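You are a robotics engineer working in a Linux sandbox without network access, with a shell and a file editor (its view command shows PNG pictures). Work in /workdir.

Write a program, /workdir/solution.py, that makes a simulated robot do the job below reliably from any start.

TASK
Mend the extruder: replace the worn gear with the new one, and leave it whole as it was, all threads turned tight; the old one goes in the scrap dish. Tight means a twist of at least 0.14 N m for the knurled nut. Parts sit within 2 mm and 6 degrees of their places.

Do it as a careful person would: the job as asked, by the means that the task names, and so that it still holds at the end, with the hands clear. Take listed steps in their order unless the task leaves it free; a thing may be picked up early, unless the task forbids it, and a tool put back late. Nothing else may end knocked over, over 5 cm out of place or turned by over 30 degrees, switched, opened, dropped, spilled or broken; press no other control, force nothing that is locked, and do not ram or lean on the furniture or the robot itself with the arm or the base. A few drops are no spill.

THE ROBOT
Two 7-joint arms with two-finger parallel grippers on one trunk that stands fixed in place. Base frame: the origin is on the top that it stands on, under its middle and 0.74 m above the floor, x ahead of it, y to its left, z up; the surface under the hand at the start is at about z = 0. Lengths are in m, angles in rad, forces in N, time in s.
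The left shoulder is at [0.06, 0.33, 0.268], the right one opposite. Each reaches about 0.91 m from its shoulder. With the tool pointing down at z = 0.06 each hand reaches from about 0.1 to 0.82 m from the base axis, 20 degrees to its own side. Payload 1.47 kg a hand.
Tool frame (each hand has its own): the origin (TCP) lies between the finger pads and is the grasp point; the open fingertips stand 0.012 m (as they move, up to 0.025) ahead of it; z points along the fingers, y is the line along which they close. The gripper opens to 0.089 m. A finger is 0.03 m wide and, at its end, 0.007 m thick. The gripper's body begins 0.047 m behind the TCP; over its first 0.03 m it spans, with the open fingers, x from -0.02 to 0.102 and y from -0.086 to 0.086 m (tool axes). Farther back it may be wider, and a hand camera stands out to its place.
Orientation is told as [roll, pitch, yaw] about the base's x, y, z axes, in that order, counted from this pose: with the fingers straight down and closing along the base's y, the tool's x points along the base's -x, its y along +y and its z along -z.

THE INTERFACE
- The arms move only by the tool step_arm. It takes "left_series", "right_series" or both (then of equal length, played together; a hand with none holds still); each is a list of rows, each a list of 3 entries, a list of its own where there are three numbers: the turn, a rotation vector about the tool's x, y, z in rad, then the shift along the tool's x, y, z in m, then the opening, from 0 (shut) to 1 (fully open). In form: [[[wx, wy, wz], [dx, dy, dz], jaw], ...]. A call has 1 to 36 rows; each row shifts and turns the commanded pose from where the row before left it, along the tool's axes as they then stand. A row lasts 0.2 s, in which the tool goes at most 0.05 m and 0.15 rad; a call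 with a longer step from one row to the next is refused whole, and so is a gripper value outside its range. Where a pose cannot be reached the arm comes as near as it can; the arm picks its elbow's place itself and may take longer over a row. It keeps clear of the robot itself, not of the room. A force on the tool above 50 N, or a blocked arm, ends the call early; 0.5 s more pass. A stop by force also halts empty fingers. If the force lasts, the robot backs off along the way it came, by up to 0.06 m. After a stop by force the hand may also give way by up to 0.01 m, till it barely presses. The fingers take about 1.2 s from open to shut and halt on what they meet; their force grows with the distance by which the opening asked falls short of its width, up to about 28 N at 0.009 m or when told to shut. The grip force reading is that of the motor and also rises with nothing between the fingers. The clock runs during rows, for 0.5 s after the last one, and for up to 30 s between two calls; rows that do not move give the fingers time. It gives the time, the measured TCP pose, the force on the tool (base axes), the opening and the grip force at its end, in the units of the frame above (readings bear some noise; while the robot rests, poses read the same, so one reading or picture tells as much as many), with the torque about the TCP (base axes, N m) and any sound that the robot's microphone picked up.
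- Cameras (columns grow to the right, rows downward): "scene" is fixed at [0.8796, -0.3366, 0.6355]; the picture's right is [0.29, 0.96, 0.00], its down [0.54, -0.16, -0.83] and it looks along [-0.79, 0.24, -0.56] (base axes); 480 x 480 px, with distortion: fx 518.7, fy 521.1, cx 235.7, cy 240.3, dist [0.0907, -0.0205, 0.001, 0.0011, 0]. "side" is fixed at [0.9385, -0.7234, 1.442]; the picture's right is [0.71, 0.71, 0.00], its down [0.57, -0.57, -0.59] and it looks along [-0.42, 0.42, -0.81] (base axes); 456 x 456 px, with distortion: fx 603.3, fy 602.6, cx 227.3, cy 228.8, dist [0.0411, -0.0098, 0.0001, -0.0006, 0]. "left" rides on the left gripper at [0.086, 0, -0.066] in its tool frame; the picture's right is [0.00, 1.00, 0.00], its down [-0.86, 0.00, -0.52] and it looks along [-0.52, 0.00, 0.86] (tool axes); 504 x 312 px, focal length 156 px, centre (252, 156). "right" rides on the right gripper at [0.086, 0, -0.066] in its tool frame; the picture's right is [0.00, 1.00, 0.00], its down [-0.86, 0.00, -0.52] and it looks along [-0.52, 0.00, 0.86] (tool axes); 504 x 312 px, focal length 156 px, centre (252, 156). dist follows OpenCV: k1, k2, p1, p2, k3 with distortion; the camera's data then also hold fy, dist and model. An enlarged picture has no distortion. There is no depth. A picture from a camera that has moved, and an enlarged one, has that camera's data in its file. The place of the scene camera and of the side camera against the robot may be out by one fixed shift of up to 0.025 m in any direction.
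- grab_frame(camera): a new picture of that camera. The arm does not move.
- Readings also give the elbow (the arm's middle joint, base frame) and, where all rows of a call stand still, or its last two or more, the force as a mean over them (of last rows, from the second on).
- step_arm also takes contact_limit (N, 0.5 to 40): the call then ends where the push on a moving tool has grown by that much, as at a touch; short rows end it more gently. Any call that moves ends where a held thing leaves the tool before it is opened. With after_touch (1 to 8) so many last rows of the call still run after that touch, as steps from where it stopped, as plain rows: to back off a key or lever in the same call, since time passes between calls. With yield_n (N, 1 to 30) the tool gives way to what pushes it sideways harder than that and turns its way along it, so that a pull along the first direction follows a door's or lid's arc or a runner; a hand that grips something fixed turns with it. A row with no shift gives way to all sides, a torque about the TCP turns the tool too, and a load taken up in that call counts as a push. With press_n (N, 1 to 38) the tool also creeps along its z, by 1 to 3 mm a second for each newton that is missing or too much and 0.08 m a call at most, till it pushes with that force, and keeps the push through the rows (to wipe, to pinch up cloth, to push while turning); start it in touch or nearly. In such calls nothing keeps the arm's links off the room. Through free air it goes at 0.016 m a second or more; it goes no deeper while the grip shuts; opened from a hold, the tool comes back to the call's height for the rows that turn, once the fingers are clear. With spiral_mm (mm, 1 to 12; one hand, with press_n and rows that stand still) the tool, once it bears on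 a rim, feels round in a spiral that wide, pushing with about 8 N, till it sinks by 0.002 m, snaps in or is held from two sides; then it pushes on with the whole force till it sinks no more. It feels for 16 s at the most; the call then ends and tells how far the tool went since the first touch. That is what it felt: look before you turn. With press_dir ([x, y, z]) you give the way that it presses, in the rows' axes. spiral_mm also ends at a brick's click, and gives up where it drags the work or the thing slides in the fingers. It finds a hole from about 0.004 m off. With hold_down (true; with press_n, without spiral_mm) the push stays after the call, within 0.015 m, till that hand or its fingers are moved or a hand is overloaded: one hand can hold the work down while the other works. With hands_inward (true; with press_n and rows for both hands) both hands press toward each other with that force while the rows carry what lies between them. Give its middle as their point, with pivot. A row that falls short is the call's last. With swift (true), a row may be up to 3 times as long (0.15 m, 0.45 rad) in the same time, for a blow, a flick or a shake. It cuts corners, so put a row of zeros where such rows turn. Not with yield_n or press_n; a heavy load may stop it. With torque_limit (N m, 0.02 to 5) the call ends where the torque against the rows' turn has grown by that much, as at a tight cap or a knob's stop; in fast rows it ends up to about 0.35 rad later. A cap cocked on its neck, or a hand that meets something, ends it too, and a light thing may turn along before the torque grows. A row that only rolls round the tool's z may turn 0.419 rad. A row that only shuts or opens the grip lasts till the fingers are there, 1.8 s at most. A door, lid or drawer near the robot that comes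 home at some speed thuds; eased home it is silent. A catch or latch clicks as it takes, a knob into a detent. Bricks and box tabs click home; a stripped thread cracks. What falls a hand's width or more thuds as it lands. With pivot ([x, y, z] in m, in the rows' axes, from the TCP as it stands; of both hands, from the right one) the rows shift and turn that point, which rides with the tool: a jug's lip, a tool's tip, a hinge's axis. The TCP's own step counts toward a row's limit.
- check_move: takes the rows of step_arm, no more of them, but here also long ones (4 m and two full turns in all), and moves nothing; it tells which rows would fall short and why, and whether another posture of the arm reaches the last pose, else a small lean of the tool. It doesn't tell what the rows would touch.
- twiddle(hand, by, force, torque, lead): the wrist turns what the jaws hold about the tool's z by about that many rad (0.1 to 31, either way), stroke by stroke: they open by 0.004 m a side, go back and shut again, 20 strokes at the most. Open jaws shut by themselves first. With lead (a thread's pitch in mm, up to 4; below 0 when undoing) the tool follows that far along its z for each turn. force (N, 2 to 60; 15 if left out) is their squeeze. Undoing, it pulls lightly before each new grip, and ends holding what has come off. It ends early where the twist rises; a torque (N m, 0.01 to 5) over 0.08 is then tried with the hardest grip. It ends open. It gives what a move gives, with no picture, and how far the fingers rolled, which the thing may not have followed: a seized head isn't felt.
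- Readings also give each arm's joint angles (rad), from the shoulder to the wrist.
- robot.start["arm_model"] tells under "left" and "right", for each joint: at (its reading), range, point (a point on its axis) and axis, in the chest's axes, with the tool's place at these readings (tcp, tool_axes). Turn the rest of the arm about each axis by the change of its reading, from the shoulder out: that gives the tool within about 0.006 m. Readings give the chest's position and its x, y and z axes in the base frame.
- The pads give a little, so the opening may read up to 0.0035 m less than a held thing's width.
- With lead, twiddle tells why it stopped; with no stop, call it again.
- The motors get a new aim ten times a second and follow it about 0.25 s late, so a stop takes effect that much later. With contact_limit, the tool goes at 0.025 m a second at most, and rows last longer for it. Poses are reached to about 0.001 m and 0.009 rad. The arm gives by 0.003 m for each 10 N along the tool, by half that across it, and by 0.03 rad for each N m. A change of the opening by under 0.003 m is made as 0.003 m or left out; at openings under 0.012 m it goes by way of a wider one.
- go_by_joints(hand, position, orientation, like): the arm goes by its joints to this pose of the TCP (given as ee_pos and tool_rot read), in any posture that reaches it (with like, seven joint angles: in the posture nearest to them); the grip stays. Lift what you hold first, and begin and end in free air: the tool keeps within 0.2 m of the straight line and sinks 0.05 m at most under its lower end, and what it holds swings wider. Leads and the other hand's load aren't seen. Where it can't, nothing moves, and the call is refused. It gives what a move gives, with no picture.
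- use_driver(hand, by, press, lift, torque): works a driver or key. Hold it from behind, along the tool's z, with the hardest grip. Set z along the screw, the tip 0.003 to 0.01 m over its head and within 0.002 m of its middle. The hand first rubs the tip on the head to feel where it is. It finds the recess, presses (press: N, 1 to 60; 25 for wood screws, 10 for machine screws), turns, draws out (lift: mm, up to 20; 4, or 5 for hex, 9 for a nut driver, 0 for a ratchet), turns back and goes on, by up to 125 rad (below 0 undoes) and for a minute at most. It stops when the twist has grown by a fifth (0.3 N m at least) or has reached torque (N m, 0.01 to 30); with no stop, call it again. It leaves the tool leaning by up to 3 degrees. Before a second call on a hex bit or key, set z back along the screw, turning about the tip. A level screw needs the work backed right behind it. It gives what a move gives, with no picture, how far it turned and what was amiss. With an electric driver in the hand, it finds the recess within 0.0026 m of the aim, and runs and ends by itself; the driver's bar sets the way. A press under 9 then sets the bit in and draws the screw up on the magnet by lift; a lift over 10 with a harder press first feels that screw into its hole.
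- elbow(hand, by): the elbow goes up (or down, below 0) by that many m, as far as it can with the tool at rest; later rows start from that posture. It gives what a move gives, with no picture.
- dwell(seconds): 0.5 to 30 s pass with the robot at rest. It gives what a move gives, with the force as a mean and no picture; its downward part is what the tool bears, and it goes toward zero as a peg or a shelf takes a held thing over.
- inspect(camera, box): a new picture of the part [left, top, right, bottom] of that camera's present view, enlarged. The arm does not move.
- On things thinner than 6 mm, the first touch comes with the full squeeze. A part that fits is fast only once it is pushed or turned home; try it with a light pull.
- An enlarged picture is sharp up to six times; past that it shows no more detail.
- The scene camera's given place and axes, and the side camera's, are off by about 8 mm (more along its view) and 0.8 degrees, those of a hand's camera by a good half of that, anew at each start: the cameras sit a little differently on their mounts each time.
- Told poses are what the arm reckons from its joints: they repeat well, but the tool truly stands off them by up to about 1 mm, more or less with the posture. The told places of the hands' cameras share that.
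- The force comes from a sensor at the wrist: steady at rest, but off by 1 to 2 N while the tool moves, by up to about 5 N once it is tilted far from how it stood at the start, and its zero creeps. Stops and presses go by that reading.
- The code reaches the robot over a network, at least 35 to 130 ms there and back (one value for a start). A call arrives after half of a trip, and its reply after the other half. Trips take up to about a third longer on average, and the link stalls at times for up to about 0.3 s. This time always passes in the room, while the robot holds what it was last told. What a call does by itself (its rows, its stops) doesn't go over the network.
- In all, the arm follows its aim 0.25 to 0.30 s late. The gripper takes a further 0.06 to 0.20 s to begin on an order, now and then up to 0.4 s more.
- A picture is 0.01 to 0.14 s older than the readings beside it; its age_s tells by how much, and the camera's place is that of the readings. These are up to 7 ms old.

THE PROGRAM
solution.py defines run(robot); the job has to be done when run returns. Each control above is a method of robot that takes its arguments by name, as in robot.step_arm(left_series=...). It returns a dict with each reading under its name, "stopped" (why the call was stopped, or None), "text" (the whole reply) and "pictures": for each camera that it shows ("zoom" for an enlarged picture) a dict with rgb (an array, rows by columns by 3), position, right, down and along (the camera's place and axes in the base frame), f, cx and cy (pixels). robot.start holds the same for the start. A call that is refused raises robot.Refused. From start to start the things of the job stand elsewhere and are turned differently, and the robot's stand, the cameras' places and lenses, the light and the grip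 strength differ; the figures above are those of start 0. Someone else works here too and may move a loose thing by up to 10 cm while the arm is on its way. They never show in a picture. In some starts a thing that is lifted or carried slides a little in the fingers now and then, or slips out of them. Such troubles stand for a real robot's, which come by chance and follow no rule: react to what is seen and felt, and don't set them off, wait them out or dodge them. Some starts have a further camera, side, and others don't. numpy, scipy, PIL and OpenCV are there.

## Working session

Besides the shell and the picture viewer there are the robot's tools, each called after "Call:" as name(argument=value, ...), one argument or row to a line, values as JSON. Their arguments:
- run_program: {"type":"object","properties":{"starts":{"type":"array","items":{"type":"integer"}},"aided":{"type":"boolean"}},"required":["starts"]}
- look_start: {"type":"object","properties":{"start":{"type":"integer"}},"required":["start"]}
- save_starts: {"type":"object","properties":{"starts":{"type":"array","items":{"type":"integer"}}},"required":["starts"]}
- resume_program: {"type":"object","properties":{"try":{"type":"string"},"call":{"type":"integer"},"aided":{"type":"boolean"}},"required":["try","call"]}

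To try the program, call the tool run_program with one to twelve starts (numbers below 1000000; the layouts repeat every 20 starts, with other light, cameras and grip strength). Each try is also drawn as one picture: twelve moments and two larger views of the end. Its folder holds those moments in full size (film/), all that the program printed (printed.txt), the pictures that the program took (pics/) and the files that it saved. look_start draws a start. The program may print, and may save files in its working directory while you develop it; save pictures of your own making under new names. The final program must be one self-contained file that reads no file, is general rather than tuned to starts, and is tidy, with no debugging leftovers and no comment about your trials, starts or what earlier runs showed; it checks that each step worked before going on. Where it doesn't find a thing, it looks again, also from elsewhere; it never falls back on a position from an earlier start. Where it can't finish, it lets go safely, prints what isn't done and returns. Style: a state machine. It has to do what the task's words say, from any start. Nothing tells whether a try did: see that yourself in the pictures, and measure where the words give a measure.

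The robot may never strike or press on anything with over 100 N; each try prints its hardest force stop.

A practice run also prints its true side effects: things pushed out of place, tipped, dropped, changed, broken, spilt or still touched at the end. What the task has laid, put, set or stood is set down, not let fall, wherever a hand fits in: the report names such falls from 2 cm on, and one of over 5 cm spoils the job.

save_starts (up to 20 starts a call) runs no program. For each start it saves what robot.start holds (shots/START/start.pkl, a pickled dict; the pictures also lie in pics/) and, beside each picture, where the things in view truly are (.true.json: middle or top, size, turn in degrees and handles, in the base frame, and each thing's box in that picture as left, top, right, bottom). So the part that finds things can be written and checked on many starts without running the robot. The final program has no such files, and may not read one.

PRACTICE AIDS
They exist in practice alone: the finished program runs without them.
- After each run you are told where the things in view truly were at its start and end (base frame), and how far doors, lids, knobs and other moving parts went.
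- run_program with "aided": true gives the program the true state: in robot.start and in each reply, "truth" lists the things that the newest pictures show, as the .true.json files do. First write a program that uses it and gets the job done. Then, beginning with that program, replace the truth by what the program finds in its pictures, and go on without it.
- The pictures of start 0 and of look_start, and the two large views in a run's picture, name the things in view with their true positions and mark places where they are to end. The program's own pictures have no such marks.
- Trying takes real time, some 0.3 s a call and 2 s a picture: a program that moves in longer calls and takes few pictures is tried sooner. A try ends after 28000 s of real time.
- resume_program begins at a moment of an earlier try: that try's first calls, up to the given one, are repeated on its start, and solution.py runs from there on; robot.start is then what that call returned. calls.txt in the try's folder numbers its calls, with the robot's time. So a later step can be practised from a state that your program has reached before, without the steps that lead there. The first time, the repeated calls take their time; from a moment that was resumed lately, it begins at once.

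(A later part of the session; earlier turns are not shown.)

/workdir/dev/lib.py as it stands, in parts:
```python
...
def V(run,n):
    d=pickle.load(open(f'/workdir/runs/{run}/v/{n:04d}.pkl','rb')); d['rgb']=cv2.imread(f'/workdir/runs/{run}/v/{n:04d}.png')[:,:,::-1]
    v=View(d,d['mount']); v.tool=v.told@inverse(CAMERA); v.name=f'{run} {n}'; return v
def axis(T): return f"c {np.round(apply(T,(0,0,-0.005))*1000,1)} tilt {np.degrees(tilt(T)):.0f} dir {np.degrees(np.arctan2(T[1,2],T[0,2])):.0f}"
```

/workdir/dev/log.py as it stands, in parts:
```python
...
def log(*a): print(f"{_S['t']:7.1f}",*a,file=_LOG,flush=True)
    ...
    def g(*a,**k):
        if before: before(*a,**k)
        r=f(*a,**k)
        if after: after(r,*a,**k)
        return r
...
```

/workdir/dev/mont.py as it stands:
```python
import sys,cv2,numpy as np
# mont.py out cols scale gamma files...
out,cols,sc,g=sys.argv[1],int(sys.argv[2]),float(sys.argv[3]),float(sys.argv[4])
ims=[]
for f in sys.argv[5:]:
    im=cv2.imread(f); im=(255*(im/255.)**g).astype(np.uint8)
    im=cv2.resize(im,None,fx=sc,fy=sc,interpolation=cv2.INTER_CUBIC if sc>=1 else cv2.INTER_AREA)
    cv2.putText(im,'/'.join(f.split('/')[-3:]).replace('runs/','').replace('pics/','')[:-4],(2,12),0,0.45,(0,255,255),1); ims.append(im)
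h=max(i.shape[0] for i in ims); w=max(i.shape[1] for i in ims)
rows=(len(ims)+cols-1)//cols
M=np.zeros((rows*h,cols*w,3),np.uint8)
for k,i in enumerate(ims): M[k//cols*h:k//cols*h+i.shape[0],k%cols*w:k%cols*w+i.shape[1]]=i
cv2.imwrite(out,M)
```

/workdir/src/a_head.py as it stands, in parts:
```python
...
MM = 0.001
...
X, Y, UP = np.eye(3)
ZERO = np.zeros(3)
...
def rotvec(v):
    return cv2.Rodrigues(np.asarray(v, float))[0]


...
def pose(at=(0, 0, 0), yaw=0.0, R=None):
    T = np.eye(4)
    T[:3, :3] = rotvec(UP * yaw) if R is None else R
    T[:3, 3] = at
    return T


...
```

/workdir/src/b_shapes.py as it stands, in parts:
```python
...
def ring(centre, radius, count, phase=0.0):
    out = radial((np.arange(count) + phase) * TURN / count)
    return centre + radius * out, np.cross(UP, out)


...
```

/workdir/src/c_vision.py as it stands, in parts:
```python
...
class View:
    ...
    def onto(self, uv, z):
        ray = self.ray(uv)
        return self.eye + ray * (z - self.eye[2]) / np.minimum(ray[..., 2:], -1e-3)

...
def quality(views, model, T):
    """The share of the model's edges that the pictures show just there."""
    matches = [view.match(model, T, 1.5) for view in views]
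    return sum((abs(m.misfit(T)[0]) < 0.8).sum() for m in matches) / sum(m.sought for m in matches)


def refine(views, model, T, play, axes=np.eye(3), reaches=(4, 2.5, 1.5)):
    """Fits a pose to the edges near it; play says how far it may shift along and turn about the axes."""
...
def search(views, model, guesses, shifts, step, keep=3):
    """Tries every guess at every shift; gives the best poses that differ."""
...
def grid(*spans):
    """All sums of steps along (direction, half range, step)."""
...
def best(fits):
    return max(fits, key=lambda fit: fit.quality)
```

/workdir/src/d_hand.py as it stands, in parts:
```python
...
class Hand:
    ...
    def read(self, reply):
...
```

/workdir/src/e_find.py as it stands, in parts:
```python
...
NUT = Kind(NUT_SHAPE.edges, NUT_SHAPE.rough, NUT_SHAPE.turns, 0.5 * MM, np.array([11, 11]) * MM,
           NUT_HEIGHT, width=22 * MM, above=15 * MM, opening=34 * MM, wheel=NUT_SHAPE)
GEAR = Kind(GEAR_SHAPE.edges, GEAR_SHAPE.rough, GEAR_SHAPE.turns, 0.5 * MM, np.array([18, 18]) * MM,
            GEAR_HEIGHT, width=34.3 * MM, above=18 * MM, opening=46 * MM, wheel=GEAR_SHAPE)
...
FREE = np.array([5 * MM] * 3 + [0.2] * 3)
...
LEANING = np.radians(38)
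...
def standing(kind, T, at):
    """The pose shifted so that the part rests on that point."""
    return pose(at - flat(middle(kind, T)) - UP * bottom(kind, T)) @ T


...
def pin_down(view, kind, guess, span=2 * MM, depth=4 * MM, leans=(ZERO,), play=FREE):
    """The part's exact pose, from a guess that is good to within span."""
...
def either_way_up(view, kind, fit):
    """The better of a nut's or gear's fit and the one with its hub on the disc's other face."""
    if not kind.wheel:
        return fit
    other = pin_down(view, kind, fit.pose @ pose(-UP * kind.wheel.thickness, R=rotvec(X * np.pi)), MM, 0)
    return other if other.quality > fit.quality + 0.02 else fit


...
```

```bash
cd /workdir; for r in 027_start12 027_start14 027_start18 028_start24 028_start29; do echo == $r; grep -A400 "held thing left" runs/$r/log.txt | grep "held thing left\|True q\|TROUBLE\|HUNT" | head -12 | sed 's/wr.*F \[/F[/' | cut -c1-170; done
```

```text
== 027_start12
  327.5      . r [362.5 -45.2 115.8] y-1.52 F[-0.3 -0.2  0. ] Tz 0.01 w 0.0355 stopped in row 6 (right hand): the held thing left the tool 
  328.5 TROUBLE park_cover Trouble('the cover has slipped out')
  334.1   HUNT cover [ 0.362  -0.0441  0.1021]
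  336.6    accept cover v48 True q0.95 [362.22 -44.68  82.55] yaw 93.6 tilt [-0.6 -0.1]
  345.3    accept cover v49 True q0.98 [362.2  -44.95  81.92] yaw 93.7 tilt [-0.   0.1]
  350.9    accept cover v50 True q0.95 [362.05 -44.83  81.86] yaw 93.6 tilt [-0.1  0.3]
  355.2    grip cover v51 True q0.91 [  0.31   0.1  -17.1 ] yaw 179.3 tilt [ 0.  -0.1] | at [362.2  -44.51 102.48]
  362.4    grip cover v52 True q0.96 [  0.42   0.1  -17.2 ] yaw 179.4 tilt [-0.1 -0.1] | at [ 424.94 -279.19   41.1 ]
  368.6    accept cover v53 True q0.99 [ 424.59 -280.5     5.7 ] yaw 93.0 tilt [0.  0.4]
  372.9    accept worn gear v55 True q0.88 [361.72 -38.16  73.73] yaw 8.5 tilt [0.  0.1]
  378.9    accept worn gear v56 True q0.82 [361.74 -38.56  73.43] yaw 8.5 tilt [-0.1  0.1]
  383.4    grip worn gear v57 True q0.73 [ -0.3    0.16 -18.04] yaw 100.1 tilt [0.2 0.1] | at [362.52 -38.16  94.03]
== 027_start14
  167.4      . l [ 413.2 -123.4  145.2] y2.67 F[ 0.5 -0.7 -0.1] Tz 0.01 w 0.0 stopped in row 19 (left hand): the held thing left the tool ['heard: thud']
  167.4 TROUBLE park_nut Trouble('stopped in row 19 (left hand): the held thing left the tool; the commanded pose is now the measured one')
  170.6   HUNT nut [ 0.4132 -0.1231  0.13  ]
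  172.6    accept nut v33 True q0.91 [ 403.84 -132.94   12.6 ] yaw 10.7 tilt [-0.  -0.2]
  174.7    accept nut v34 True q1.00 [ 403.81 -133.05   12.01] yaw 10.6 tilt [ 0. -0.]
  182.8    accept nut v35 True q1.00 [ 404.31 -132.85   12.47] yaw 10.7 tilt [0.1 0.1]
  187.1    grip nut v36 True q0.83 [  0.46  -0.14 -15.93] yaw -150.0 tilt [0.  0.4] | at [ 404.65 -133.37   32.79]
  194.6    grip nut v37 True q0.90 [  0.49  -0.12 -15.98] yaw -149.9 tilt [0.1 0.4] | at [268.68 -30.7   47.06]
  200.9    accept nut v38 True q0.97 [270.42 -30.91  12.12] yaw 70.8 tilt [-0.   0.1]
  205.6    accept cover v39 True q0.85 [ 291.   -167.4    83.23] yaw 118.3 tilt [-0.1 -0.1]
  206.5    accept nut v40 True q0.95 [ 273.49 -134.75   96.22] yaw -1.5 tilt [ 0.2 -0.1]
  211.0    accept nut v41 True q0.93 [ 273.54 -134.92   96.28] yaw -1.5 tilt [0.3 0. ]
== 027_start18
  640.3      . l [ 297.5 -135.7  144.4] y1.07 F[-0.1  0.1 -0.8] Tz 0.02 w 0.0 stopped in row 7 (left hand): the held thing left the tool ['heard: thud']
  640.3 TROUBLE start_nut Trouble('stopped in row 7 (left hand): the held thing left the tool; the commanded pose is now the measured one')
  644.4   HUNT nut [ 0.2971 -0.1357  0.1294]
  646.9    accept nut v123 True q0.91 [ 287.18 -131.66   10.5 ] yaw 1.5 tilt [ 0.3 -0.2]
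  651.4    accept nut v124 True q0.96 [ 287.78 -132.08   10.72] yaw 1.6 tilt [-0.2  0.2]
  652.3    accept nut v125 True q0.96 [ 287.58 -131.94   10.5 ] yaw 1.4 tilt [0.  0.2]
  660.3    accept nut v126 True q0.97 [ 288.07 -131.71   11.51] yaw 1.5 tilt [0.1 0.1]
  664.8    grip nut v127 True q0.85 [ -0.22   0.26 -15.7 ] yaw 19.7 tilt [-0.3  0.7] | at [ 287.77 -131.61   30.6 ]
  675.0    grip nut v130 True q0.87 [ -0.38   0.2  -17.81] yaw 31.8 tilt [ 0.1 -0.1] | at [ 344.88 -189.85  127.47]
  679.5    grip nut v131 True q0.88 [ -0.21   0.2  -17.91] yaw 31.5 tilt [-0.4  0.2] | at [ 349.4  -179.59  102.26]
  680.6    grip nut v132 True q0.90 [ -0.26   0.19 -17.87] yaw 31.5 tilt [-0.3  0.1] | at [ 347.47 -178.27  102.31]
  681.9    grip nut v133 True q0.88 [ -0.28   0.19 -17.85] yaw 31.5 tilt [-0.1  0.2] | at [ 348.53 -178.5   102.04]
== 028_start24
  394.3      . r [298.7 -15.3 144.7] y3.09 F[ 0.1 -0.5  0. ] Tz -0.02 w 0.0244 stopped in row 6 (right hand): the held thing left the tool 
  394.3 TROUBLE fit_cover Trouble('stopped in row 6 (right hand): the held thing left the tool; the commanded pose is now the measured one')
  398.8   HUNT cover [ 0.2985 -0.0148  0.1277]
  401.1    accept cover v78 True q0.71 [328.11 -10.65  76.54] yaw 7.6 tilt [-17.9  14.1]
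  408.6    accept cover v79 True q0.86 [327.59 -10.04  77.28] yaw 5.9 tilt [-20.5  19.1]
  414.7    accept cover v80 True q0.89 [328.46  -9.86  78.15] yaw 5.8 tilt [-20.4  19.1]
  418.7    grip cover v81 True q0.87 [  0.09  -0.5  -17.08] yaw -179.8 tilt [-0.2 -0.1] | at [327.35  -9.74  97.56]
  421.3    accept extruder v82 True q0.52 [357.99 -18.19  83.73] yaw 177.1 tilt [0. 0.]
  421.3    grip cover v83 True q0.93 [  0.12  -0.47 -17.19] yaw -179.9 tilt [-0.4  0.1] | at [298.24 -14.79 128.05]
  429.3    grip cover v84 True q0.89 [  0.14  -0.43 -17.25] yaw -179.9 tilt [-0.4  0.2] | at [358.46 -17.63  98.97]
  430.4    grip cover v85 True q0.88 [  0.12  -0.45 -17.2 ] yaw -179.9 tilt [-0.3  0.2] | at [358.2  -18.25  98.87]
  437.1    accept cover v86 True q0.92 [358.29 -17.89  82.82] yaw 177.0 tilt [-0.3 -0.2]
== 028_start29
  159.1      . r [ 380.  -163.1  142. ] y0.20 F[-0.3 -0.8 -0.2] Tz 0.01 w 0.0 stopped in row 6 (right hand): the held thing left the tool 
  159.1 TROUBLE park_nut Trouble('stopped in row 6 (right hand): the held thing left the tool; the commanded pose is now the measured one')
  163.9   HUNT nut [ 0.38   -0.1631  0.1265]
  178.7    accept nut v41 True q0.89 [ 399.52 -270.62    9.32] yaw 13.2 tilt [0.4 0.1]
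  184.0    accept nut v42 True q0.72 [ 400.25 -270.55    9.42] yaw 13.1 tilt [-0.8 -0.8]
  192.8    accept nut v43 True q0.78 [ 399.73 -271.17    9.44] yaw 13.1 tilt [-0.2 -0.2]
  196.3    grip nut v44 True q0.66 [  0.32   0.1  -16.06] yaw -40.7 tilt [-0.4 -0.2] | at [ 399.6  -270.87   29.33]
  209.8    grip nut v45 True q0.66 [  0.32   0.07 -16.01] yaw -40.9 tilt [ 0.1 -0.1] | at [414.04  10.01  47.37]
  216.7 TROUBLE park_nut Trouble('the nut does not stand where it was put')
  223.1    accept nut v47 True q0.73 [415.39   9.54   8.76] yaw -77.7 tilt [-0.4  0.2]
  232.2    accept nut v48 True q0.75 [414.7    9.58   9.15] yaw -77.5 tilt [-0.2 -0.1]
  237.0    grip nut v49 True q0.67 [  0.33   0.07 -15.87] yaw -40.0 tilt [-0.2 -0.5] | at [415.11   9.39  28.61]
```

```bash
cd /workdir; dev/lg 039_start26 130 200 170 | grep -v "^ *[0-9.]* \. " | head -70; dev/lg 039_start23 90 160 170 | grep -v "^ *[0-9.]* \. " | head -50; cat dev/lib.py
```

```text
 132.4 GET new gear
 136.2 detect GEAR v43 q0.33 [275.73 -20.87 144.03] yaw 1.8 tilt [ 7.2 -6.2]
 136.2 accept new gear v43 False q0.33 [275.73 -20.87 144.03] yaw 1.8 tilt [ 7.2 -6.2]
 136.2 HUNT new gear [ 0.265 -0.0207 0.141 ]
 140.2 detect GEAR v45 q0.22 [292.79 -93.22 13.56] yaw 5.9 tilt [ 1. 38.7]
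 140.2 accept new gear v45 False q0.22 [292.79 -93.22 13.56] yaw 5.9 tilt [ 1. 38.7]
 140.2 detect GEAR v46 q0.24 [191.38 -84.56 28.63] yaw 2.1 tilt [-4.9 0.9]
 140.2 accept new gear v46 False q0.24 [191.38 -84.56 28.63] yaw 2.1 tilt [-4.9 0.9]
 144.5 detect GEAR v48 q0.24 [221.75 -83.87 29.82] yaw -3.7 tilt [-21.2 32.2]
 144.5 accept new gear v48 False q0.24 [221.75 -83.87 29.82] yaw -3.7 tilt [-21.2 32.2]
 147.5 detect GEAR v50 q0.24 [302.53 -46.66 106.79] yaw 1.7 tilt [-2.5 -4.2]
 147.5 accept new gear v50 False q0.24 [302.53 -46.66 106.79] yaw 1.7 tilt [-2.5 -4.2]
 147.5 detect GEAR v51 q0.25 [294.08 -42.05 74.39] yaw 7.9 tilt [-29.7 -19.9]
 147.5 accept new gear v51 False q0.25 [294.08 -42.05 74.39] yaw 7.9 tilt [-29.7 -19.9]
 147.5 detect GEAR v52 q0.17 [225.81 -52.55 76.3 ] yaw 9.5 tilt [31.2 16.2]
 147.5 accept new gear v52 False q0.17 [225.81 -52.55 76.3 ] yaw 9.5 tilt [31.2 16.2]
 147.5 detect GEAR v53 q0.17 [234.05 -56.92 84.11] yaw 3.7 tilt [-16.9 31.2]
 147.5 accept new gear v53 False q0.21 [237.81 -61.37 76.85] yaw -175.2 tilt [ 15.3 -30. ]
 155.8 detect GEAR v55 q0.27 [263.44 36.99 29.2 ] yaw 0.8 tilt [-1.3 35.6]
 155.8 accept new gear v55 False q0.27 [263.44 36.99 29.2 ] yaw 0.8 tilt [-1.3 35.6]
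 155.8 detect GEAR v56 q0.21 [326.66 154.62 32.28] yaw 3.4 tilt [34.8 -4.5]
 155.8 accept new gear v56 False q0.21 [326.66 154.62 32.28] yaw 3.4 tilt [34.8 -4.5]
 155.8 STUDY [ 0.305 -0.0007 0.0177]
 170.1 accept new gear v58 False q0.19 [297.66 -13.51 23.8 ] yaw 5.9 tilt [ -0.1 -35.3]
 175.8 detect GEAR v61 q0.32 [299.2 -50.18 10.19] yaw -0.1 tilt [-31.2 16.6]
 175.8 accept new gear v61 False q0.32 [299.2 -50.18 10.19] yaw -0.1 tilt [-31.2 16.6]
 175.8 detect GEAR v62 q0.27 [324.21 -32.69 27.19] yaw 0.5 tilt [-30.2 17.5]
 175.8 accept new gear v62 False q0.27 [324.21 -32.69 27.19] yaw 0.5 tilt [-30.2 17.5]
 175.8 detect GEAR v63 q0.24 [327.66 -55.13 29.11] yaw -2.9 tilt [-31.5 18.5]
 175.8 accept new gear v63 False q0.29 [331.09 -57.13 21.48] yaw 171.5 tilt [ 31.5 -18.1]
 175.8 detect GEAR v64 q0.35 [299.86 -36.83 11.92] yaw 2.3 tilt [-32. 16.5]
 175.8 accept new gear v64 False q0.35 [299.86 -36.83 11.92] yaw 2.3 tilt [-32. 16.5]
 183.1 detect GEAR v66 q0.26 [223.57 -75.39 14.31] yaw 1.1 tilt [-35.9 7.8]
 183.1 accept new gear v66 False q0.26 [223.57 -75.39 14.31] yaw 1.1 tilt [-35.9 7.8]
 183.1 detect GEAR v67 q0.14 [ 198.64 -222.76 11.74] yaw 7.4 tilt [30.4 15.6]
 183.1 accept new gear v67 False q0.14 [ 198.64 -222.76 11.74] yaw 7.4 tilt [30.4 15.6]
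 187.3 STUDY [ 0.229 -0.0007 0.0177]
 198.1 accept new gear v70 False q0.12 [222.26 -14.85 20.07] yaw -5.5 tilt [-29.4 17.6]
 90.8 GET new gear
 94.2 detect GEAR v34 q0.06 [ 416.29 -105.06 142.83] yaw 5.6 tilt [7.9 8.4]
 94.2 accept new gear v34 False q0.08 [ 424.97 -125.74 148.2 ] yaw 4.3 tilt [0.5 1.2]
 94.2 HUNT new gear [ 0.4249 -0.1184 0.141 ]
 98.2 detect GEAR v36 q0.36 [ 408. -138.76 34.78] yaw 1.1 tilt [-0.7 33.3]
 98.2 accept new gear v36 True q0.61 [ 406.64 -144.25 22.37] yaw 170.7 tilt [ -2.5 -27.2]
 98.2 STUDY [ 0.4068 -0.1424 0.0259]
 111.5 accept new gear v38 False q0.25 [ 406.74 -138.99 29.34] yaw 16.4 tilt [19.3 31.8]
 111.5 HUNT new gear [ 0.4068 -0.1424 0.0259]
 117.1 detect GEAR v41 q0.44 [ 407.66 -142.07 29.03] yaw 9.4 tilt [5.8 4.6]
 117.1 accept new gear v41 False q0.44 [ 407.66 -142.07 29.03] yaw 9.4 tilt [5.8 4.6]
 117.1 detect GEAR v42 q0.39 [ 416.52 -132.88 65.13] yaw 9.5 tilt [-8.1 -8. ]
 117.1 accept new gear v42 False q0.39 [ 416.52 -132.88 65.13] yaw 9.5 tilt [-8.1 -8. ]
 122.0 detect GEAR v44 q0.25 [ 370.78 -146.04 82.86] yaw 9.4 tilt [-13.5 -30.3]
 122.0 accept new gear v44 False q0.25 [ 370.78 -146.04 82.86] yaw 9.4 tilt [-13.5 -30.3]
 122.0 detect GEAR v45 q0.27 [ 369.87 -142.66 93.42] yaw 10.4 tilt [-18.6 -30.2]
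 122.0 accept new gear v45 False q0.27 [ 369.87 -142.66 93.42] yaw 10.4 tilt [-18.6 -30.2]
 122.0 detect GEAR v46 q0.25 [ 347.48 -145.41 32.96] yaw 0.3 tilt [-12.1 6.2]
 122.0 accept new gear v46 False q0.25 [ 347.48 -145.41 32.96] yaw 0.3 tilt [-12.1 6.2]
 128.3 detect GEAR v48 q0.19 [ 348.11 -197.82 30.94] yaw 1.4 tilt [0.3 6.8]
 128.3 accept new gear v48 False q0.19 [ 348.11 -197.82 30.94] yaw 1.4 tilt [0.3 6.8]
 128.3 detect GEAR v49 q0.23 [ 377.11 -208.09 77.15] yaw 1.6 tilt [ 33.7 -10.4]
 128.3 accept new gear v49 False q0.23 [ 377.11 -208.09 77.15] yaw 1.6 tilt [ 33.7 -10.4]
 134.0 detect GEAR v51 q0.20 [391.46 0.24 28.46] yaw -0.5 tilt [-35.8 -0.4]
 134.0 accept new gear v51 False q0.20 [391.46 0.24 28.46] yaw -0.5 tilt [-35.8 -0.4]
 134.0 STUDY [ 0.4048 -0.1224 0.018 ]
 146.8 accept new gear v53 False q0.19 [ 406.76 -139.23 17.96] yaw 5.7 tilt [-19.1 -29.3]
 146.8 STUDY [0.3068 0.0496 0.018 ]
 158.1 accept new gear v56 False q0.14 [293.96 58.72 17.93] yaw 4.9 tilt [-37.3 -0.2]
import glob,pickle,time,json,sys
for _f in sorted(glob.glob('/workdir/src/[a-e]_*.py')): exec(compile(open(_f).read(),_f,'exec'))
np.set_printoptions(precision=4,suppress=True,linewidth=200)
_fix=pickle.load(open('/workdir/dev/cal0.pkl','rb'))[0]; M0=pose(_fix[3:6],R=rotvec(_fix[:3]))
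def L(f,M=None):
    pic=pickle.load(open('/workdir/runs/'+f+'.pkl','rb')); v=View(pic,M0 if M is None else M); v.tool=pic.get('tool'); v.name=f; return v
def draw(view,model,T,sc=1.2,tag=''):
    im=cv2.resize(np.clip(255*(view.rgb/255)**0.7,0,255).astype(np.uint8)[:,:,::-1],None,fx=sc,fy=sc,interpolation=cv2.INTER_CUBIC)
    if model is not None:
        m=view.match(model,T,1.5); e=m.misfit(T)[0]
        for uv,col in ((view.outline(model,T)[1],(255,0,255)),(view.project(apply(T,m.points[abs(e)<0.8])),(0,255,0))):
            for u in uv:
                if abs(u).max()<5000: cv2.circle(im,tuple(int(x) for x in np.round(((u+0.5)*sc-0.5)*16)),14,col,-1,cv2.LINE_AA,4)
    cv2.putText(im,getattr(view,'name','')+' '+tag,(2,12),0,0.45,(0,255,255),1)
    return im
def sheet(ims,cols,out='/workdir/dev/m.png'):
    h=max(i.shape[0] for i in ims); w=max(i.shape[1] for i in ims); rows=(len(ims)+cols-1)//cols
    M=np.zeros((rows*h,cols*w,3),np.uint8)
    for k,i in enumerate(ims): M[k//cols*h:k//cols*h+i.shape[0],k%cols*w:k%cols*w+i.shape[1]]=i
    cv2.imwrite(out,M)
def ps(T): return f"{np.round(place(T)*1000,2)} yaw {np.degrees(heading(T)):.2f} tilt {np.round(np.degrees(T[:2,2]),2)}"
def V(run,n):
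    d=pickle.load(open(f'/workdir/runs/{run}/v/{n:04d}.pkl','rb')); d['rgb']=cv2.imread(f'/workdir/runs/{run}/v/{n:04d}.png')[:,:,::-1]
    v=View(d,d['mount']); v.tool=v.told@inverse(CAMERA); v.name=f'{run} {n}'; return v
def axis(T): return f"c {np.round(apply(T,(0,0,-0.005))*1000,1)} tilt {np.degrees(tilt(T)):.0f} dir {np.degrees(np.arctan2(T[1,2],T[0,2])):.0f}"
```

```bash
cd /workdir; python3 dev/mont.py /tmp/m.png 3 1.0 0.8 runs/039_start26/v/00{44,54,55}.png runs/039_start23/v/00{35,36,37,38,39,40}.png
```

```text
(no output)
```

View /tmp/m.png

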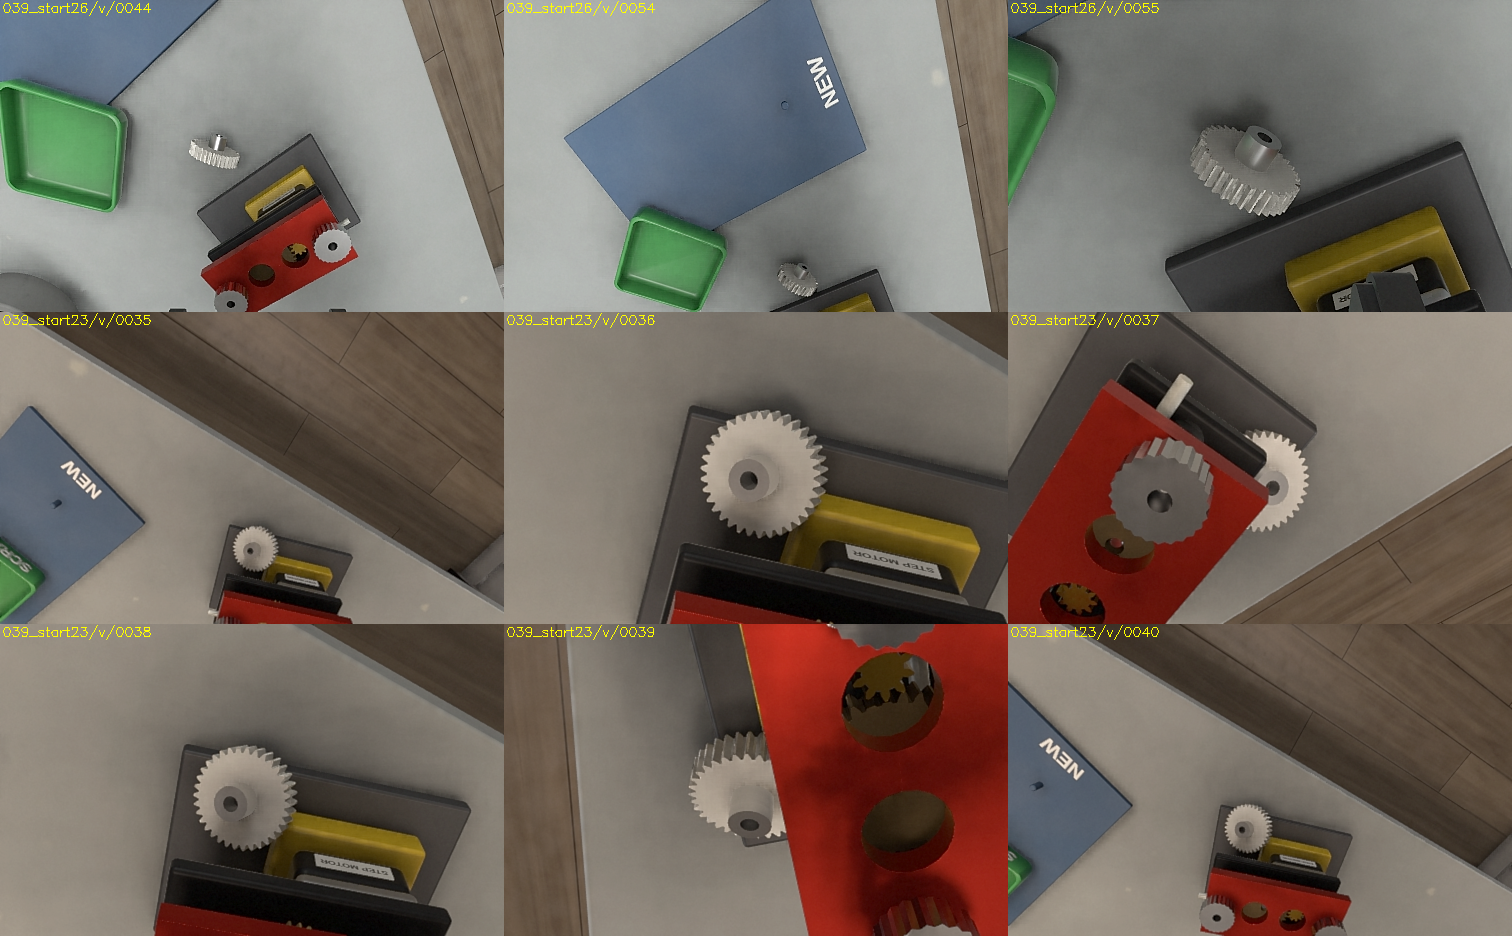

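```bash
cd /workdir; cat > dev/t14.py <<'EOF'
exec(open('/workdir/dev/lib.py').read())
import re
def sphere(kind, at):
    turns=[ZERO, X*np.pi]+[t for lean,count in ((0.33,6),(LEANING,12),(1.1,18),(np.pi/2,24),(2.04,18),(2.45,12),(2.8,6)) for t in ring(0,lean,count)[0]]
    return [standing(kind,pose(R=rotvec(t)),at) for t in turns]
def det(view,kind,at,span=0.012):
    step=1.5*MM
    shifts=grid((X,span,step),(Y,span,step))
    rough=search([view],kind.rough,sphere(kind,at),shifts,step,keep=5)
    fits=[pin_down(view,kind,g.pose,depth=0.012) for g in rough]
    fit=best(fits)
    leans=grid((X,0.12,0.12),(Y,0.12,0.12))
    fit2=best([fit,pin_down(view,kind,fit.pose,1.5*MM,0.004,leans)])
    return rough[0].quality,fit,either_way_up(view,kind,fit2)
for run,N in (('039_start26',70),('039_start23',50)):
    for l in open(f'/workdir/runs/{run}/log.txt'):
        m=re.search(r'detect GEAR v(\d+) q(\S+) \[(.*?)\]',l)
        if m and (44 if '26' in run else 35)<int(m[1])<N:
            v=V(run,int(m[1])); at=v.onto(v.size/2,0.015)-UP*0.012
            t=time.time(); r,f,g=det(v,GEAR,at)
            print(run,m[1],m[2],f'rough {r:.2f} q {f.quality:.2f} {g.quality:.2f}',axis(g.pose),f'{time.time()-t:.1f}s')
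EOF
python3 dev/t14.py
```

```text
039_start26 45 0.22 rough 0.55 q 0.21 0.22 c [294.9 -88.7  18.3] tilt 22 dir 152 0.8s
039_start26 46 0.24 rough 0.51 q 0.23 0.23 c [192.1 -86.8  20.5] tilt 160 dir -92 0.8s
039_start26 48 0.24 rough 0.60 q 0.21 0.21 c [223.1 -86.8  31. ] tilt 63 dir 70 0.8s
039_start26 50 0.24 rough 0.70 q 0.25 0.25 c [283.2 -33.7  17.3] tilt 19 dir -147 0.8s
039_start26 51 0.25 rough 0.70 q 0.24 0.24 c [283.1 -35.1  26.4] tilt 24 dir 33 0.8s
039_start26 52 0.17 rough 0.36 q 0.21 0.23 c [184.3 -40.8  12.5] tilt 118 dir 148 0.8s
039_start26 53 0.17 rough 0.31 q 0.24 0.24 c [191.8 -38.4  17.2] tilt 89 dir 88 0.9s
039_start26 55 0.27 rough 0.40 q 0.52 0.56 c [256.9  25.9  17.3] tilt 90 dir -141 0.9s
039_start26 56 0.21 rough 0.30 q 0.21 0.22 c [336.3 153.7  10.8] tilt 67 dir -168 0.8s
039_start26 61 0.32 rough 0.42 q 0.32 0.32 c [303.3 -52.6  14.9] tilt 90 dir -1 0.9s
039_start26 62 0.27 rough 0.35 q 0.31 0.31 c [314.3 -34.   11.7] tilt 91 dir -164 0.9s
039_start26 63 0.24 rough 0.35 q 0.28 0.28 c [317.9 -59.2  18.8] tilt 89 dir -165 0.8s
039_start26 64 0.35 rough 0.39 q 0.30 0.30 c [311.2 -47.   26.1] tilt 91 dir 0 1.1s
039_start26 66 0.26 rough 0.57 q 0.22 0.26 c [226.8 -75.2  13.5] tilt 42 dir 166 0.8s
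039_start26 67 0.14 rough 0.33 q 0.13 0.14 c [ 201.1 -213.7   25.9] tilt 112 dir -155 0.8s
039_start23 36 0.36 rough 0.64 q 0.96 0.96 c [ 405.6 -142.7   23.3] tilt 154 dir -98 0.8s
039_start23 41 0.44 rough 0.63 q 0.98 0.98 c [ 405.6 -142.6   23.2] tilt 154 dir -98 0.9s
039_start23 42 0.39 rough 0.59 q 0.94 0.94 c [ 405.6 -142.6   23.4] tilt 154 dir -99 0.8s
039_start23 44 0.25 rough 0.72 q 0.18 0.20 c [ 375.5 -161.3   24.8] tilt 15 dir -56 0.8s
039_start23 45 0.27 rough 0.68 q 0.23 0.23 c [ 374.2 -161.5   26.4] tilt 35 dir 2 0.8s
039_start23 46 0.25 rough 0.43 q 0.25 0.26 c [ 347.4 -146.    27. ] tilt 4 dir 94 0.8s
039_start23 48 0.19 rough 0.52 q 0.22 0.23 c [ 346.1 -196.6   32. ] tilt 62 dir -23 0.8s
039_start23 49 0.23 rough 0.54 q 0.20 0.20 c [ 347.7 -197.1   22.7] tilt 162 dir 141 0.8s
```

```bash
cd /workdir; grep -A1 -H "STUDY" runs/0[23]*/log.txt | grep STUDY | wc -l; python3 - <<'EOF'
import re,glob
for f in sorted(glob.glob('/workdir/runs/0[23]*/log.txt')):
    L=open(f).read().split('\n')
    for i,l in enumerate(L):
        if 'STUDY' in l:
            for m in L[i+1:i+30]:
                if 'accept' in m:
                    if 'True' in m or float(re.search(r' q(\S+)',m)[1])>0.35: print(f.split('/')[-2],l.split('STUDY')[1],m[8:].strip())
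                    break
EOF
```

```text
103
031_start29  [0.402  0.     0.0103] accept nut v10 True q0.66 [397.35  -1.35  10.78] yaw 33.4 tilt [-48.  -31.3]
031_start29  [0.4015 0.0014 0.0108] accept nut v13 True q0.65 [397.36  -1.22  10.84] yaw 33.1 tilt [-48.2 -31. ]
031_start29  [ 0.48   -0.275   0.0104] accept nut v17 True q0.67 [ 480.99 -280.02   10.75] yaw -84.6 tilt [  8.6 -56.6]
031_start29  [ 0.484  -0.293   0.0103] accept nut v24 True q0.68 [ 483.05 -296.59   10.58] yaw -81.0 tilt [ 12.5 -55.9]
031_start29  [ 0.482  -0.2917  0.0106] accept nut v27 True q0.66 [ 482.87 -296.49   10.6 ] yaw -83.6 tilt [ 12.1 -56. ]
033_start29  [ 0.3998 -0.2711  0.0034] accept nut v10 True q0.72 [ 399.92 -270.44   -0.32] yaw 178.0 tilt [0.5 0.7]
033_start29  [0.375  0.025  0.0111] accept nut v14 True q0.64 [373.66  26.6   10.44] yaw -40.4 tilt [-43.7  37. ]
033_start29  [0.3522 0.0291 0.0033] accept nut v23 True q0.86 [352.58  29.67  -0.12] yaw 177.8 tilt [0.1 0.1]
033_start29  [0.375 0.025 0.011] accept nut v27 True q0.72 [373.76  28.94  11.05] yaw -40.0 tilt [-44.   36.7]
035_start23  [ 0.2892 -0.0549  0.0057] accept new gear v35 True q0.79 [288.81 -55.39  -0.51] yaw 174.7 tilt [ 0.2 -0.1]
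035_start23  [ 0.2888 -0.0554  0.004 ] accept new gear v38 True q0.80 [288.85 -55.25  -0.65] yaw 174.7 tilt [ 0.2 -0.1]
035_start23  [ 0.2888 -0.0552  0.0038] accept new gear v41 True q0.81 [288.84 -55.26  -0.58] yaw 174.7 tilt [0.1 0.1]
037_start20  [0.141  0.057  0.0176] accept new gear v52 True q0.92 [135.98  72.78  16.33] yaw 5.0 tilt [ 6.  34.3]
037_start23  [ 0.134  -0.173   0.0181] accept new gear v51 True q0.88 [ 128.59 -181.2    16.97] yaw 1.2 tilt [ 29.8 -18. ]
037_start26  [ 0.176  -0.139   0.0176] accept new gear v69 True q0.77 [ 166.49 -146.38   16.17] yaw 9.6 tilt [-22.8 -26.5]
038_start20  [ 0.1152 -0.0217  0.004 ] accept new gear v61 True q0.89 [115.23 -21.77  -0.06] yaw 168.6 tilt [ 0.  -0.3]
038_start20  [ 0.4171 -0.0677  0.0042] accept new gear v83 True q0.97 [417.18 -68.06  -0.23] yaw 171.3 tilt [-0. -0.]
038_start23  [ 0.406  -0.39    0.0179] accept new gear v41 True q0.78 [ 401.31 -404.08    0.37] yaw 177.5 tilt [ 0.1 -0.1]
038_start23  [ 0.4013 -0.4041  0.0044] accept new gear v44 True q0.81 [ 401.08 -404.18    0.81] yaw 166.9 tilt [-0.   0.1]
038_start23  [0.094  0.145  0.0179] accept new gear v85 True q0.58 [ 85.45 147.31   1.23] yaw 177.1 tilt [-0.3  0.5]
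038_start23  [0.0855 0.1473 0.0052] accept new gear v88 True q0.75 [ 85.7  147.22   0.6 ] yaw 177.2 tilt [ 0.2 -0.1]
038_start26  [0.3095 0.1793 0.0101] accept new gear v62 True q0.88 [308.4 179.1   5. ] yaw -178.5 tilt [0. 0.]
038_start26  [0.2608 0.0679 0.0037] accept new gear v84 True q0.89 [259.94  67.72  -0.45] yaw -176.6 tilt [ 0.1 -0. ]
038_start26  [0.2599 0.0677 0.0035] accept new gear v87 True q0.88 [259.95  67.6   -0.87] yaw -176.6 tilt [ 0.  -0.1]
038_start26  [0.2599 0.0676 0.0031] accept new gear v90 True q0.83 [260.15  67.86  -1.04] yaw 172.8 tilt [-0.  0.]
038_start26  [0.2602 0.0679 0.003 ] accept new gear v93 True q0.85 [260.02  67.71  -0.5 ] yaw 172.8 tilt [-0.  0.]
039_start20  [ 0.3982 -0.1786  0.0041] accept new gear v28 True q0.97 [ 398.81 -178.7    -0.02] yaw 174.4 tilt [0.1 0. ]
039_start20  [ 0.1251 -0.2392  0.0176] accept new gear v53 True q0.61 [ 108.75 -234.59    0.95] yaw 179.6 tilt [ 0.1 -0.2]
039_start20  [ 0.1087 -0.2346  0.0049] accept new gear v56 True q0.72 [ 108.13 -234.8     0.02] yaw 179.4 tilt [-0.1  0.1]
039_start20  [ 0.1081 -0.2348  0.004 ] accept new gear v59 True q0.71 [ 107.93 -235.05   -0.3 ] yaw 179.4 tilt [-0.   0.2]
039_start20  [ 0.1079 -0.2351  0.0037] accept new gear v62 True q0.69 [ 107.76 -235.28   -0.61] yaw 179.4 tilt [ 0.4 -0.3]
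039_start20  [ 0.1077 -0.2353  0.0034] accept new gear v65 True q0.82 [ 107.82 -234.88    0.04] yaw 168.8 tilt [ 0.1 -0.1]
039_start20  [ 0.1078 -0.2349  0.004 ] accept new gear v68 True q0.68 [ 108.08 -235.17   -0.36] yaw 179.4 tilt [ 0.3 -0.3]
039_start20  [ 0.1081 -0.2352  0.0036] accept new gear v71 True q0.75 [ 107.92 -235.14   -0.47] yaw 168.8 tilt [-0.2  0.2]
039_start20  [ 0.1079 -0.2352  0.0035] accept new gear v74 True q0.83 [ 108.17 -234.81    0.12] yaw 168.9 tilt [ 0.3 -0.2]
039_start20  [ 0.1082 -0.2348  0.0041] accept new gear v77 True q0.75 [ 107.83 -235.14   -0.39] yaw 168.8 tilt [-0.1  0.1]
039_start26  [0.255  0.0233 0.0177] accept new gear v84 False q0.38 [252.17  23.76  17.22] yaw 40.4 tilt [-44.  -36.7]
```

```bash
cd /workdir; cat > dev/t15.py <<'EOF'
exec(open('/workdir/dev/lib.py').read())
import re
def sphere(kind, at):
    turns=[ZERO, X*np.pi]+[t for lean,count in ((0.33,6),(LEANING,12),(1.1,18),(np.pi/2,24),(2.04,18),(2.45,12),(2.8,6)) for t in ring(0,lean,count)[0]]
    return [standing(kind,pose(R=rotvec(t)),at) for t in turns]
def det(view,kind,at,span=0.008):
    step=1.5*MM
    shifts=grid((X,span,step),(Y,span,step))
    rough=search([view],kind.rough,sphere(kind,at),shifts,step,keep=5)
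    return best(pin_down(view,kind,g.pose,depth=0.012) for g in rough)
def study(views,kind,at):
    step = 1.5 * MM
    shifts = grid((X, 0.015, step), (Y, 0.015, step), (UP, 6 * MM, 3 * MM)) + UP * 6 * MM
    guesses = search(views, kind.rough, sphere(kind, at), shifts, step, keep=5)
    f=best(refine(views, kind.edges, guess.pose @ pose(yaw=turn), FREE) for guess in guesses for turn in kind.turns)
    return f
for run,n,kind,at in (('031_start29',10,NUT,(0.402,0,0)),('031_start29',17,NUT,(0.48,-0.275,0)),('031_start29',24,NUT,(0.484,-0.293,0)),('033_start29',14,NUT,(0.375,0.025,0)),('033_start29',10,NUT,(0.3998,-0.2711,0)),
    ('037_start26',69,GEAR,(0.176,-0.139,0)),('038_start23',85,GEAR,(0.094,0.145,0)),('039_start26',84,GEAR,(0.255,0.0233,0)),('039_start23',38,GEAR,(0.4068,-0.1424,0)),('039_start23',53,GEAR,(0.4048,-0.1224,0)),('039_start26',58,GEAR,(0.305,0,0))):
    views=[V(run,n+i) for i in (-1,0,1)]; at=np.array(at,float)
    t=time.time(); f=study(views,kind,at)
    print(run,n,f'q {f.quality:.2f}',[round(quality([v],kind.edges,f.pose),2) for v in views],axis(f.pose),f'{time.time()-t:.1f}s')
    for v in views:
        g=det(v,kind,at,0.015); print(f'      single q {g.quality:.2f}',axis(g.pose))
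EOF
python3 dev/t15.py
```

```text
031_start29 10 q 0.66 [np.float64(0.66), np.float64(0.67), np.float64(0.65)] c [401.5   1.4  10.9] tilt 91 dir -147 3.8s
      single q 0.72 c [401.7   0.5  12.8] tilt 89 dir -146
      single q 0.74 c [401.6   1.2  11.2] tilt 89 dir -147
      single q 0.72 c [401.5   1.5  10.8] tilt 91 dir -147
031_start29 17 q 0.67 [np.float64(0.6), np.float64(0.69), np.float64(0.72)] c [ 480.2 -275.1   10.8] tilt 91 dir -81 4.6s
      single q 0.37 c [ 480.8 -277.2   -1.1] tilt 36 dir 63
      single q 0.41 c [ 479.4 -279.6   -2.7] tilt 36 dir 36
      single q 0.49 c [ 479.  -275.9   12.3] tilt 90 dir -79
031_start29 24 q 0.68 [np.float64(0.78), np.float64(0.62), np.float64(0.63)] c [ 482.  -291.7   10.6] tilt 90 dir -77 4.2s
      single q 0.77 c [ 481.9 -291.9   11.1] tilt 91 dir -77
      single q 0.39 c [ 486.4 -294.5   16.9] tilt 40 dir 32
      single q 0.34 c [ 484.8 -293.3   -1.1] tilt 35 dir 121
033_start29 14 q 0.65 [np.float64(0.7), np.float64(0.61), np.float64(0.64)] c [377.5  23.4  10.5] tilt 90 dir 140 4.4s
      single q 0.38 c [374.7  28.7  -1.3] tilt 40 dir -54
      single q 0.43 c [378.2  20.9   1.6] tilt 61 dir 26
      single q 0.66 c [377.3  23.5  10.1] tilt 90 dir 140
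033_start29 10 q 0.73 [np.float64(0.68), np.float64(0.87), np.float64(0.65)] c [ 399.9 -270.5    4.7] tilt 179 dir 48 4.6s
      single q 0.71 c [ 399.9 -270.8    5.4] tilt 1 dir -86
      single q 0.48 c [ 404.3 -271.3   18.2] tilt 18 dir 100
      single q 0.53 c [ 399.2 -267.5   13.6] tilt 16 dir -139
037_start26 69 q 0.78 [np.float64(0.95), np.float64(0.6), np.float64(0.93)] c [ 168.5 -144.1   12.2] tilt 38 dir -131 4.4s
      single q 0.95 c [ 168.3 -143.9   12.6] tilt 38 dir -130
      single q 0.26 c [ 164.8 -145.2    1.1] tilt 161 dir 87
      single q 0.93 c [ 168.7 -144.1   12.8] tilt 38 dir -131
038_start23 85 q 0.58 [np.float64(0.94), np.float64(0.34), np.float64(0.46)] c [ 85.5 147.3   6.2] tilt 179 dir 118 4.4s
      single q 1.00 c [ 85.5 147.3   6.5] tilt 180 dir 69
      single q 1.00 c [ 85.8 146.9   5.6] tilt 180 dir -35
      single q 1.00 c [ 85.4 146.8   6.4] tilt 180 dir 161
039_start26 84 q 0.38 [np.float64(0.42), np.float64(0.28), np.float64(0.45)] c [256.1  26.9  17.4] tilt 91 dir -140 4.7s
      single q 0.45 c [257.1  26.2  16.4] tilt 90 dir -139
      single q 0.32 c [251.    5.3   1. ] tilt 141 dir 89
      single q 0.41 c [251.2  31.8  26.8] tilt 90 dir -140
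039_start23 38 q 0.74 [np.float64(0.65), np.float64(0.91), np.float64(0.65)] c [ 405.3 -142.9   22.1] tilt 155 dir -99 4.4s
      single q 0.50 c [ 410.4 -145.2    9.9] tilt 32 dir 161
      single q 0.91 c [ 405.6 -142.7   22.9] tilt 154 dir -98
      single q 0.46 c [ 405.5 -141.4   19.8] tilt 157 dir -97
039_start23 53 q 0.24 [np.float64(0.19), np.float64(0.29), np.float64(0.24)] c [ 410.3 -136.    20.4] tilt 159 dir 29 4.5s
      single q 0.36 c [ 406.6 -139.4   15. ] tilt 158 dir -89
      single q 0.32 c [ 404.9 -140.5    8.9] tilt 162 dir 18
      single q 0.30 c [ 410.8 -138.6   10. ] tilt 161 dir 90
039_start26 58 q 0.19 [np.float64(0.16), np.float64(0.25), np.float64(0.17)] c [293.2 -12.5  18.8] tilt 141 dir 90 4.5s
      single q 0.30 c [299.  -17.7  26.5] tilt 116 dir 51
      single q 0.29 c [291.7  -9.1   9.9] tilt 141 dir 93
      single q 0.19 c [297.  -14.   28.7] tilt 61 dir 148
```

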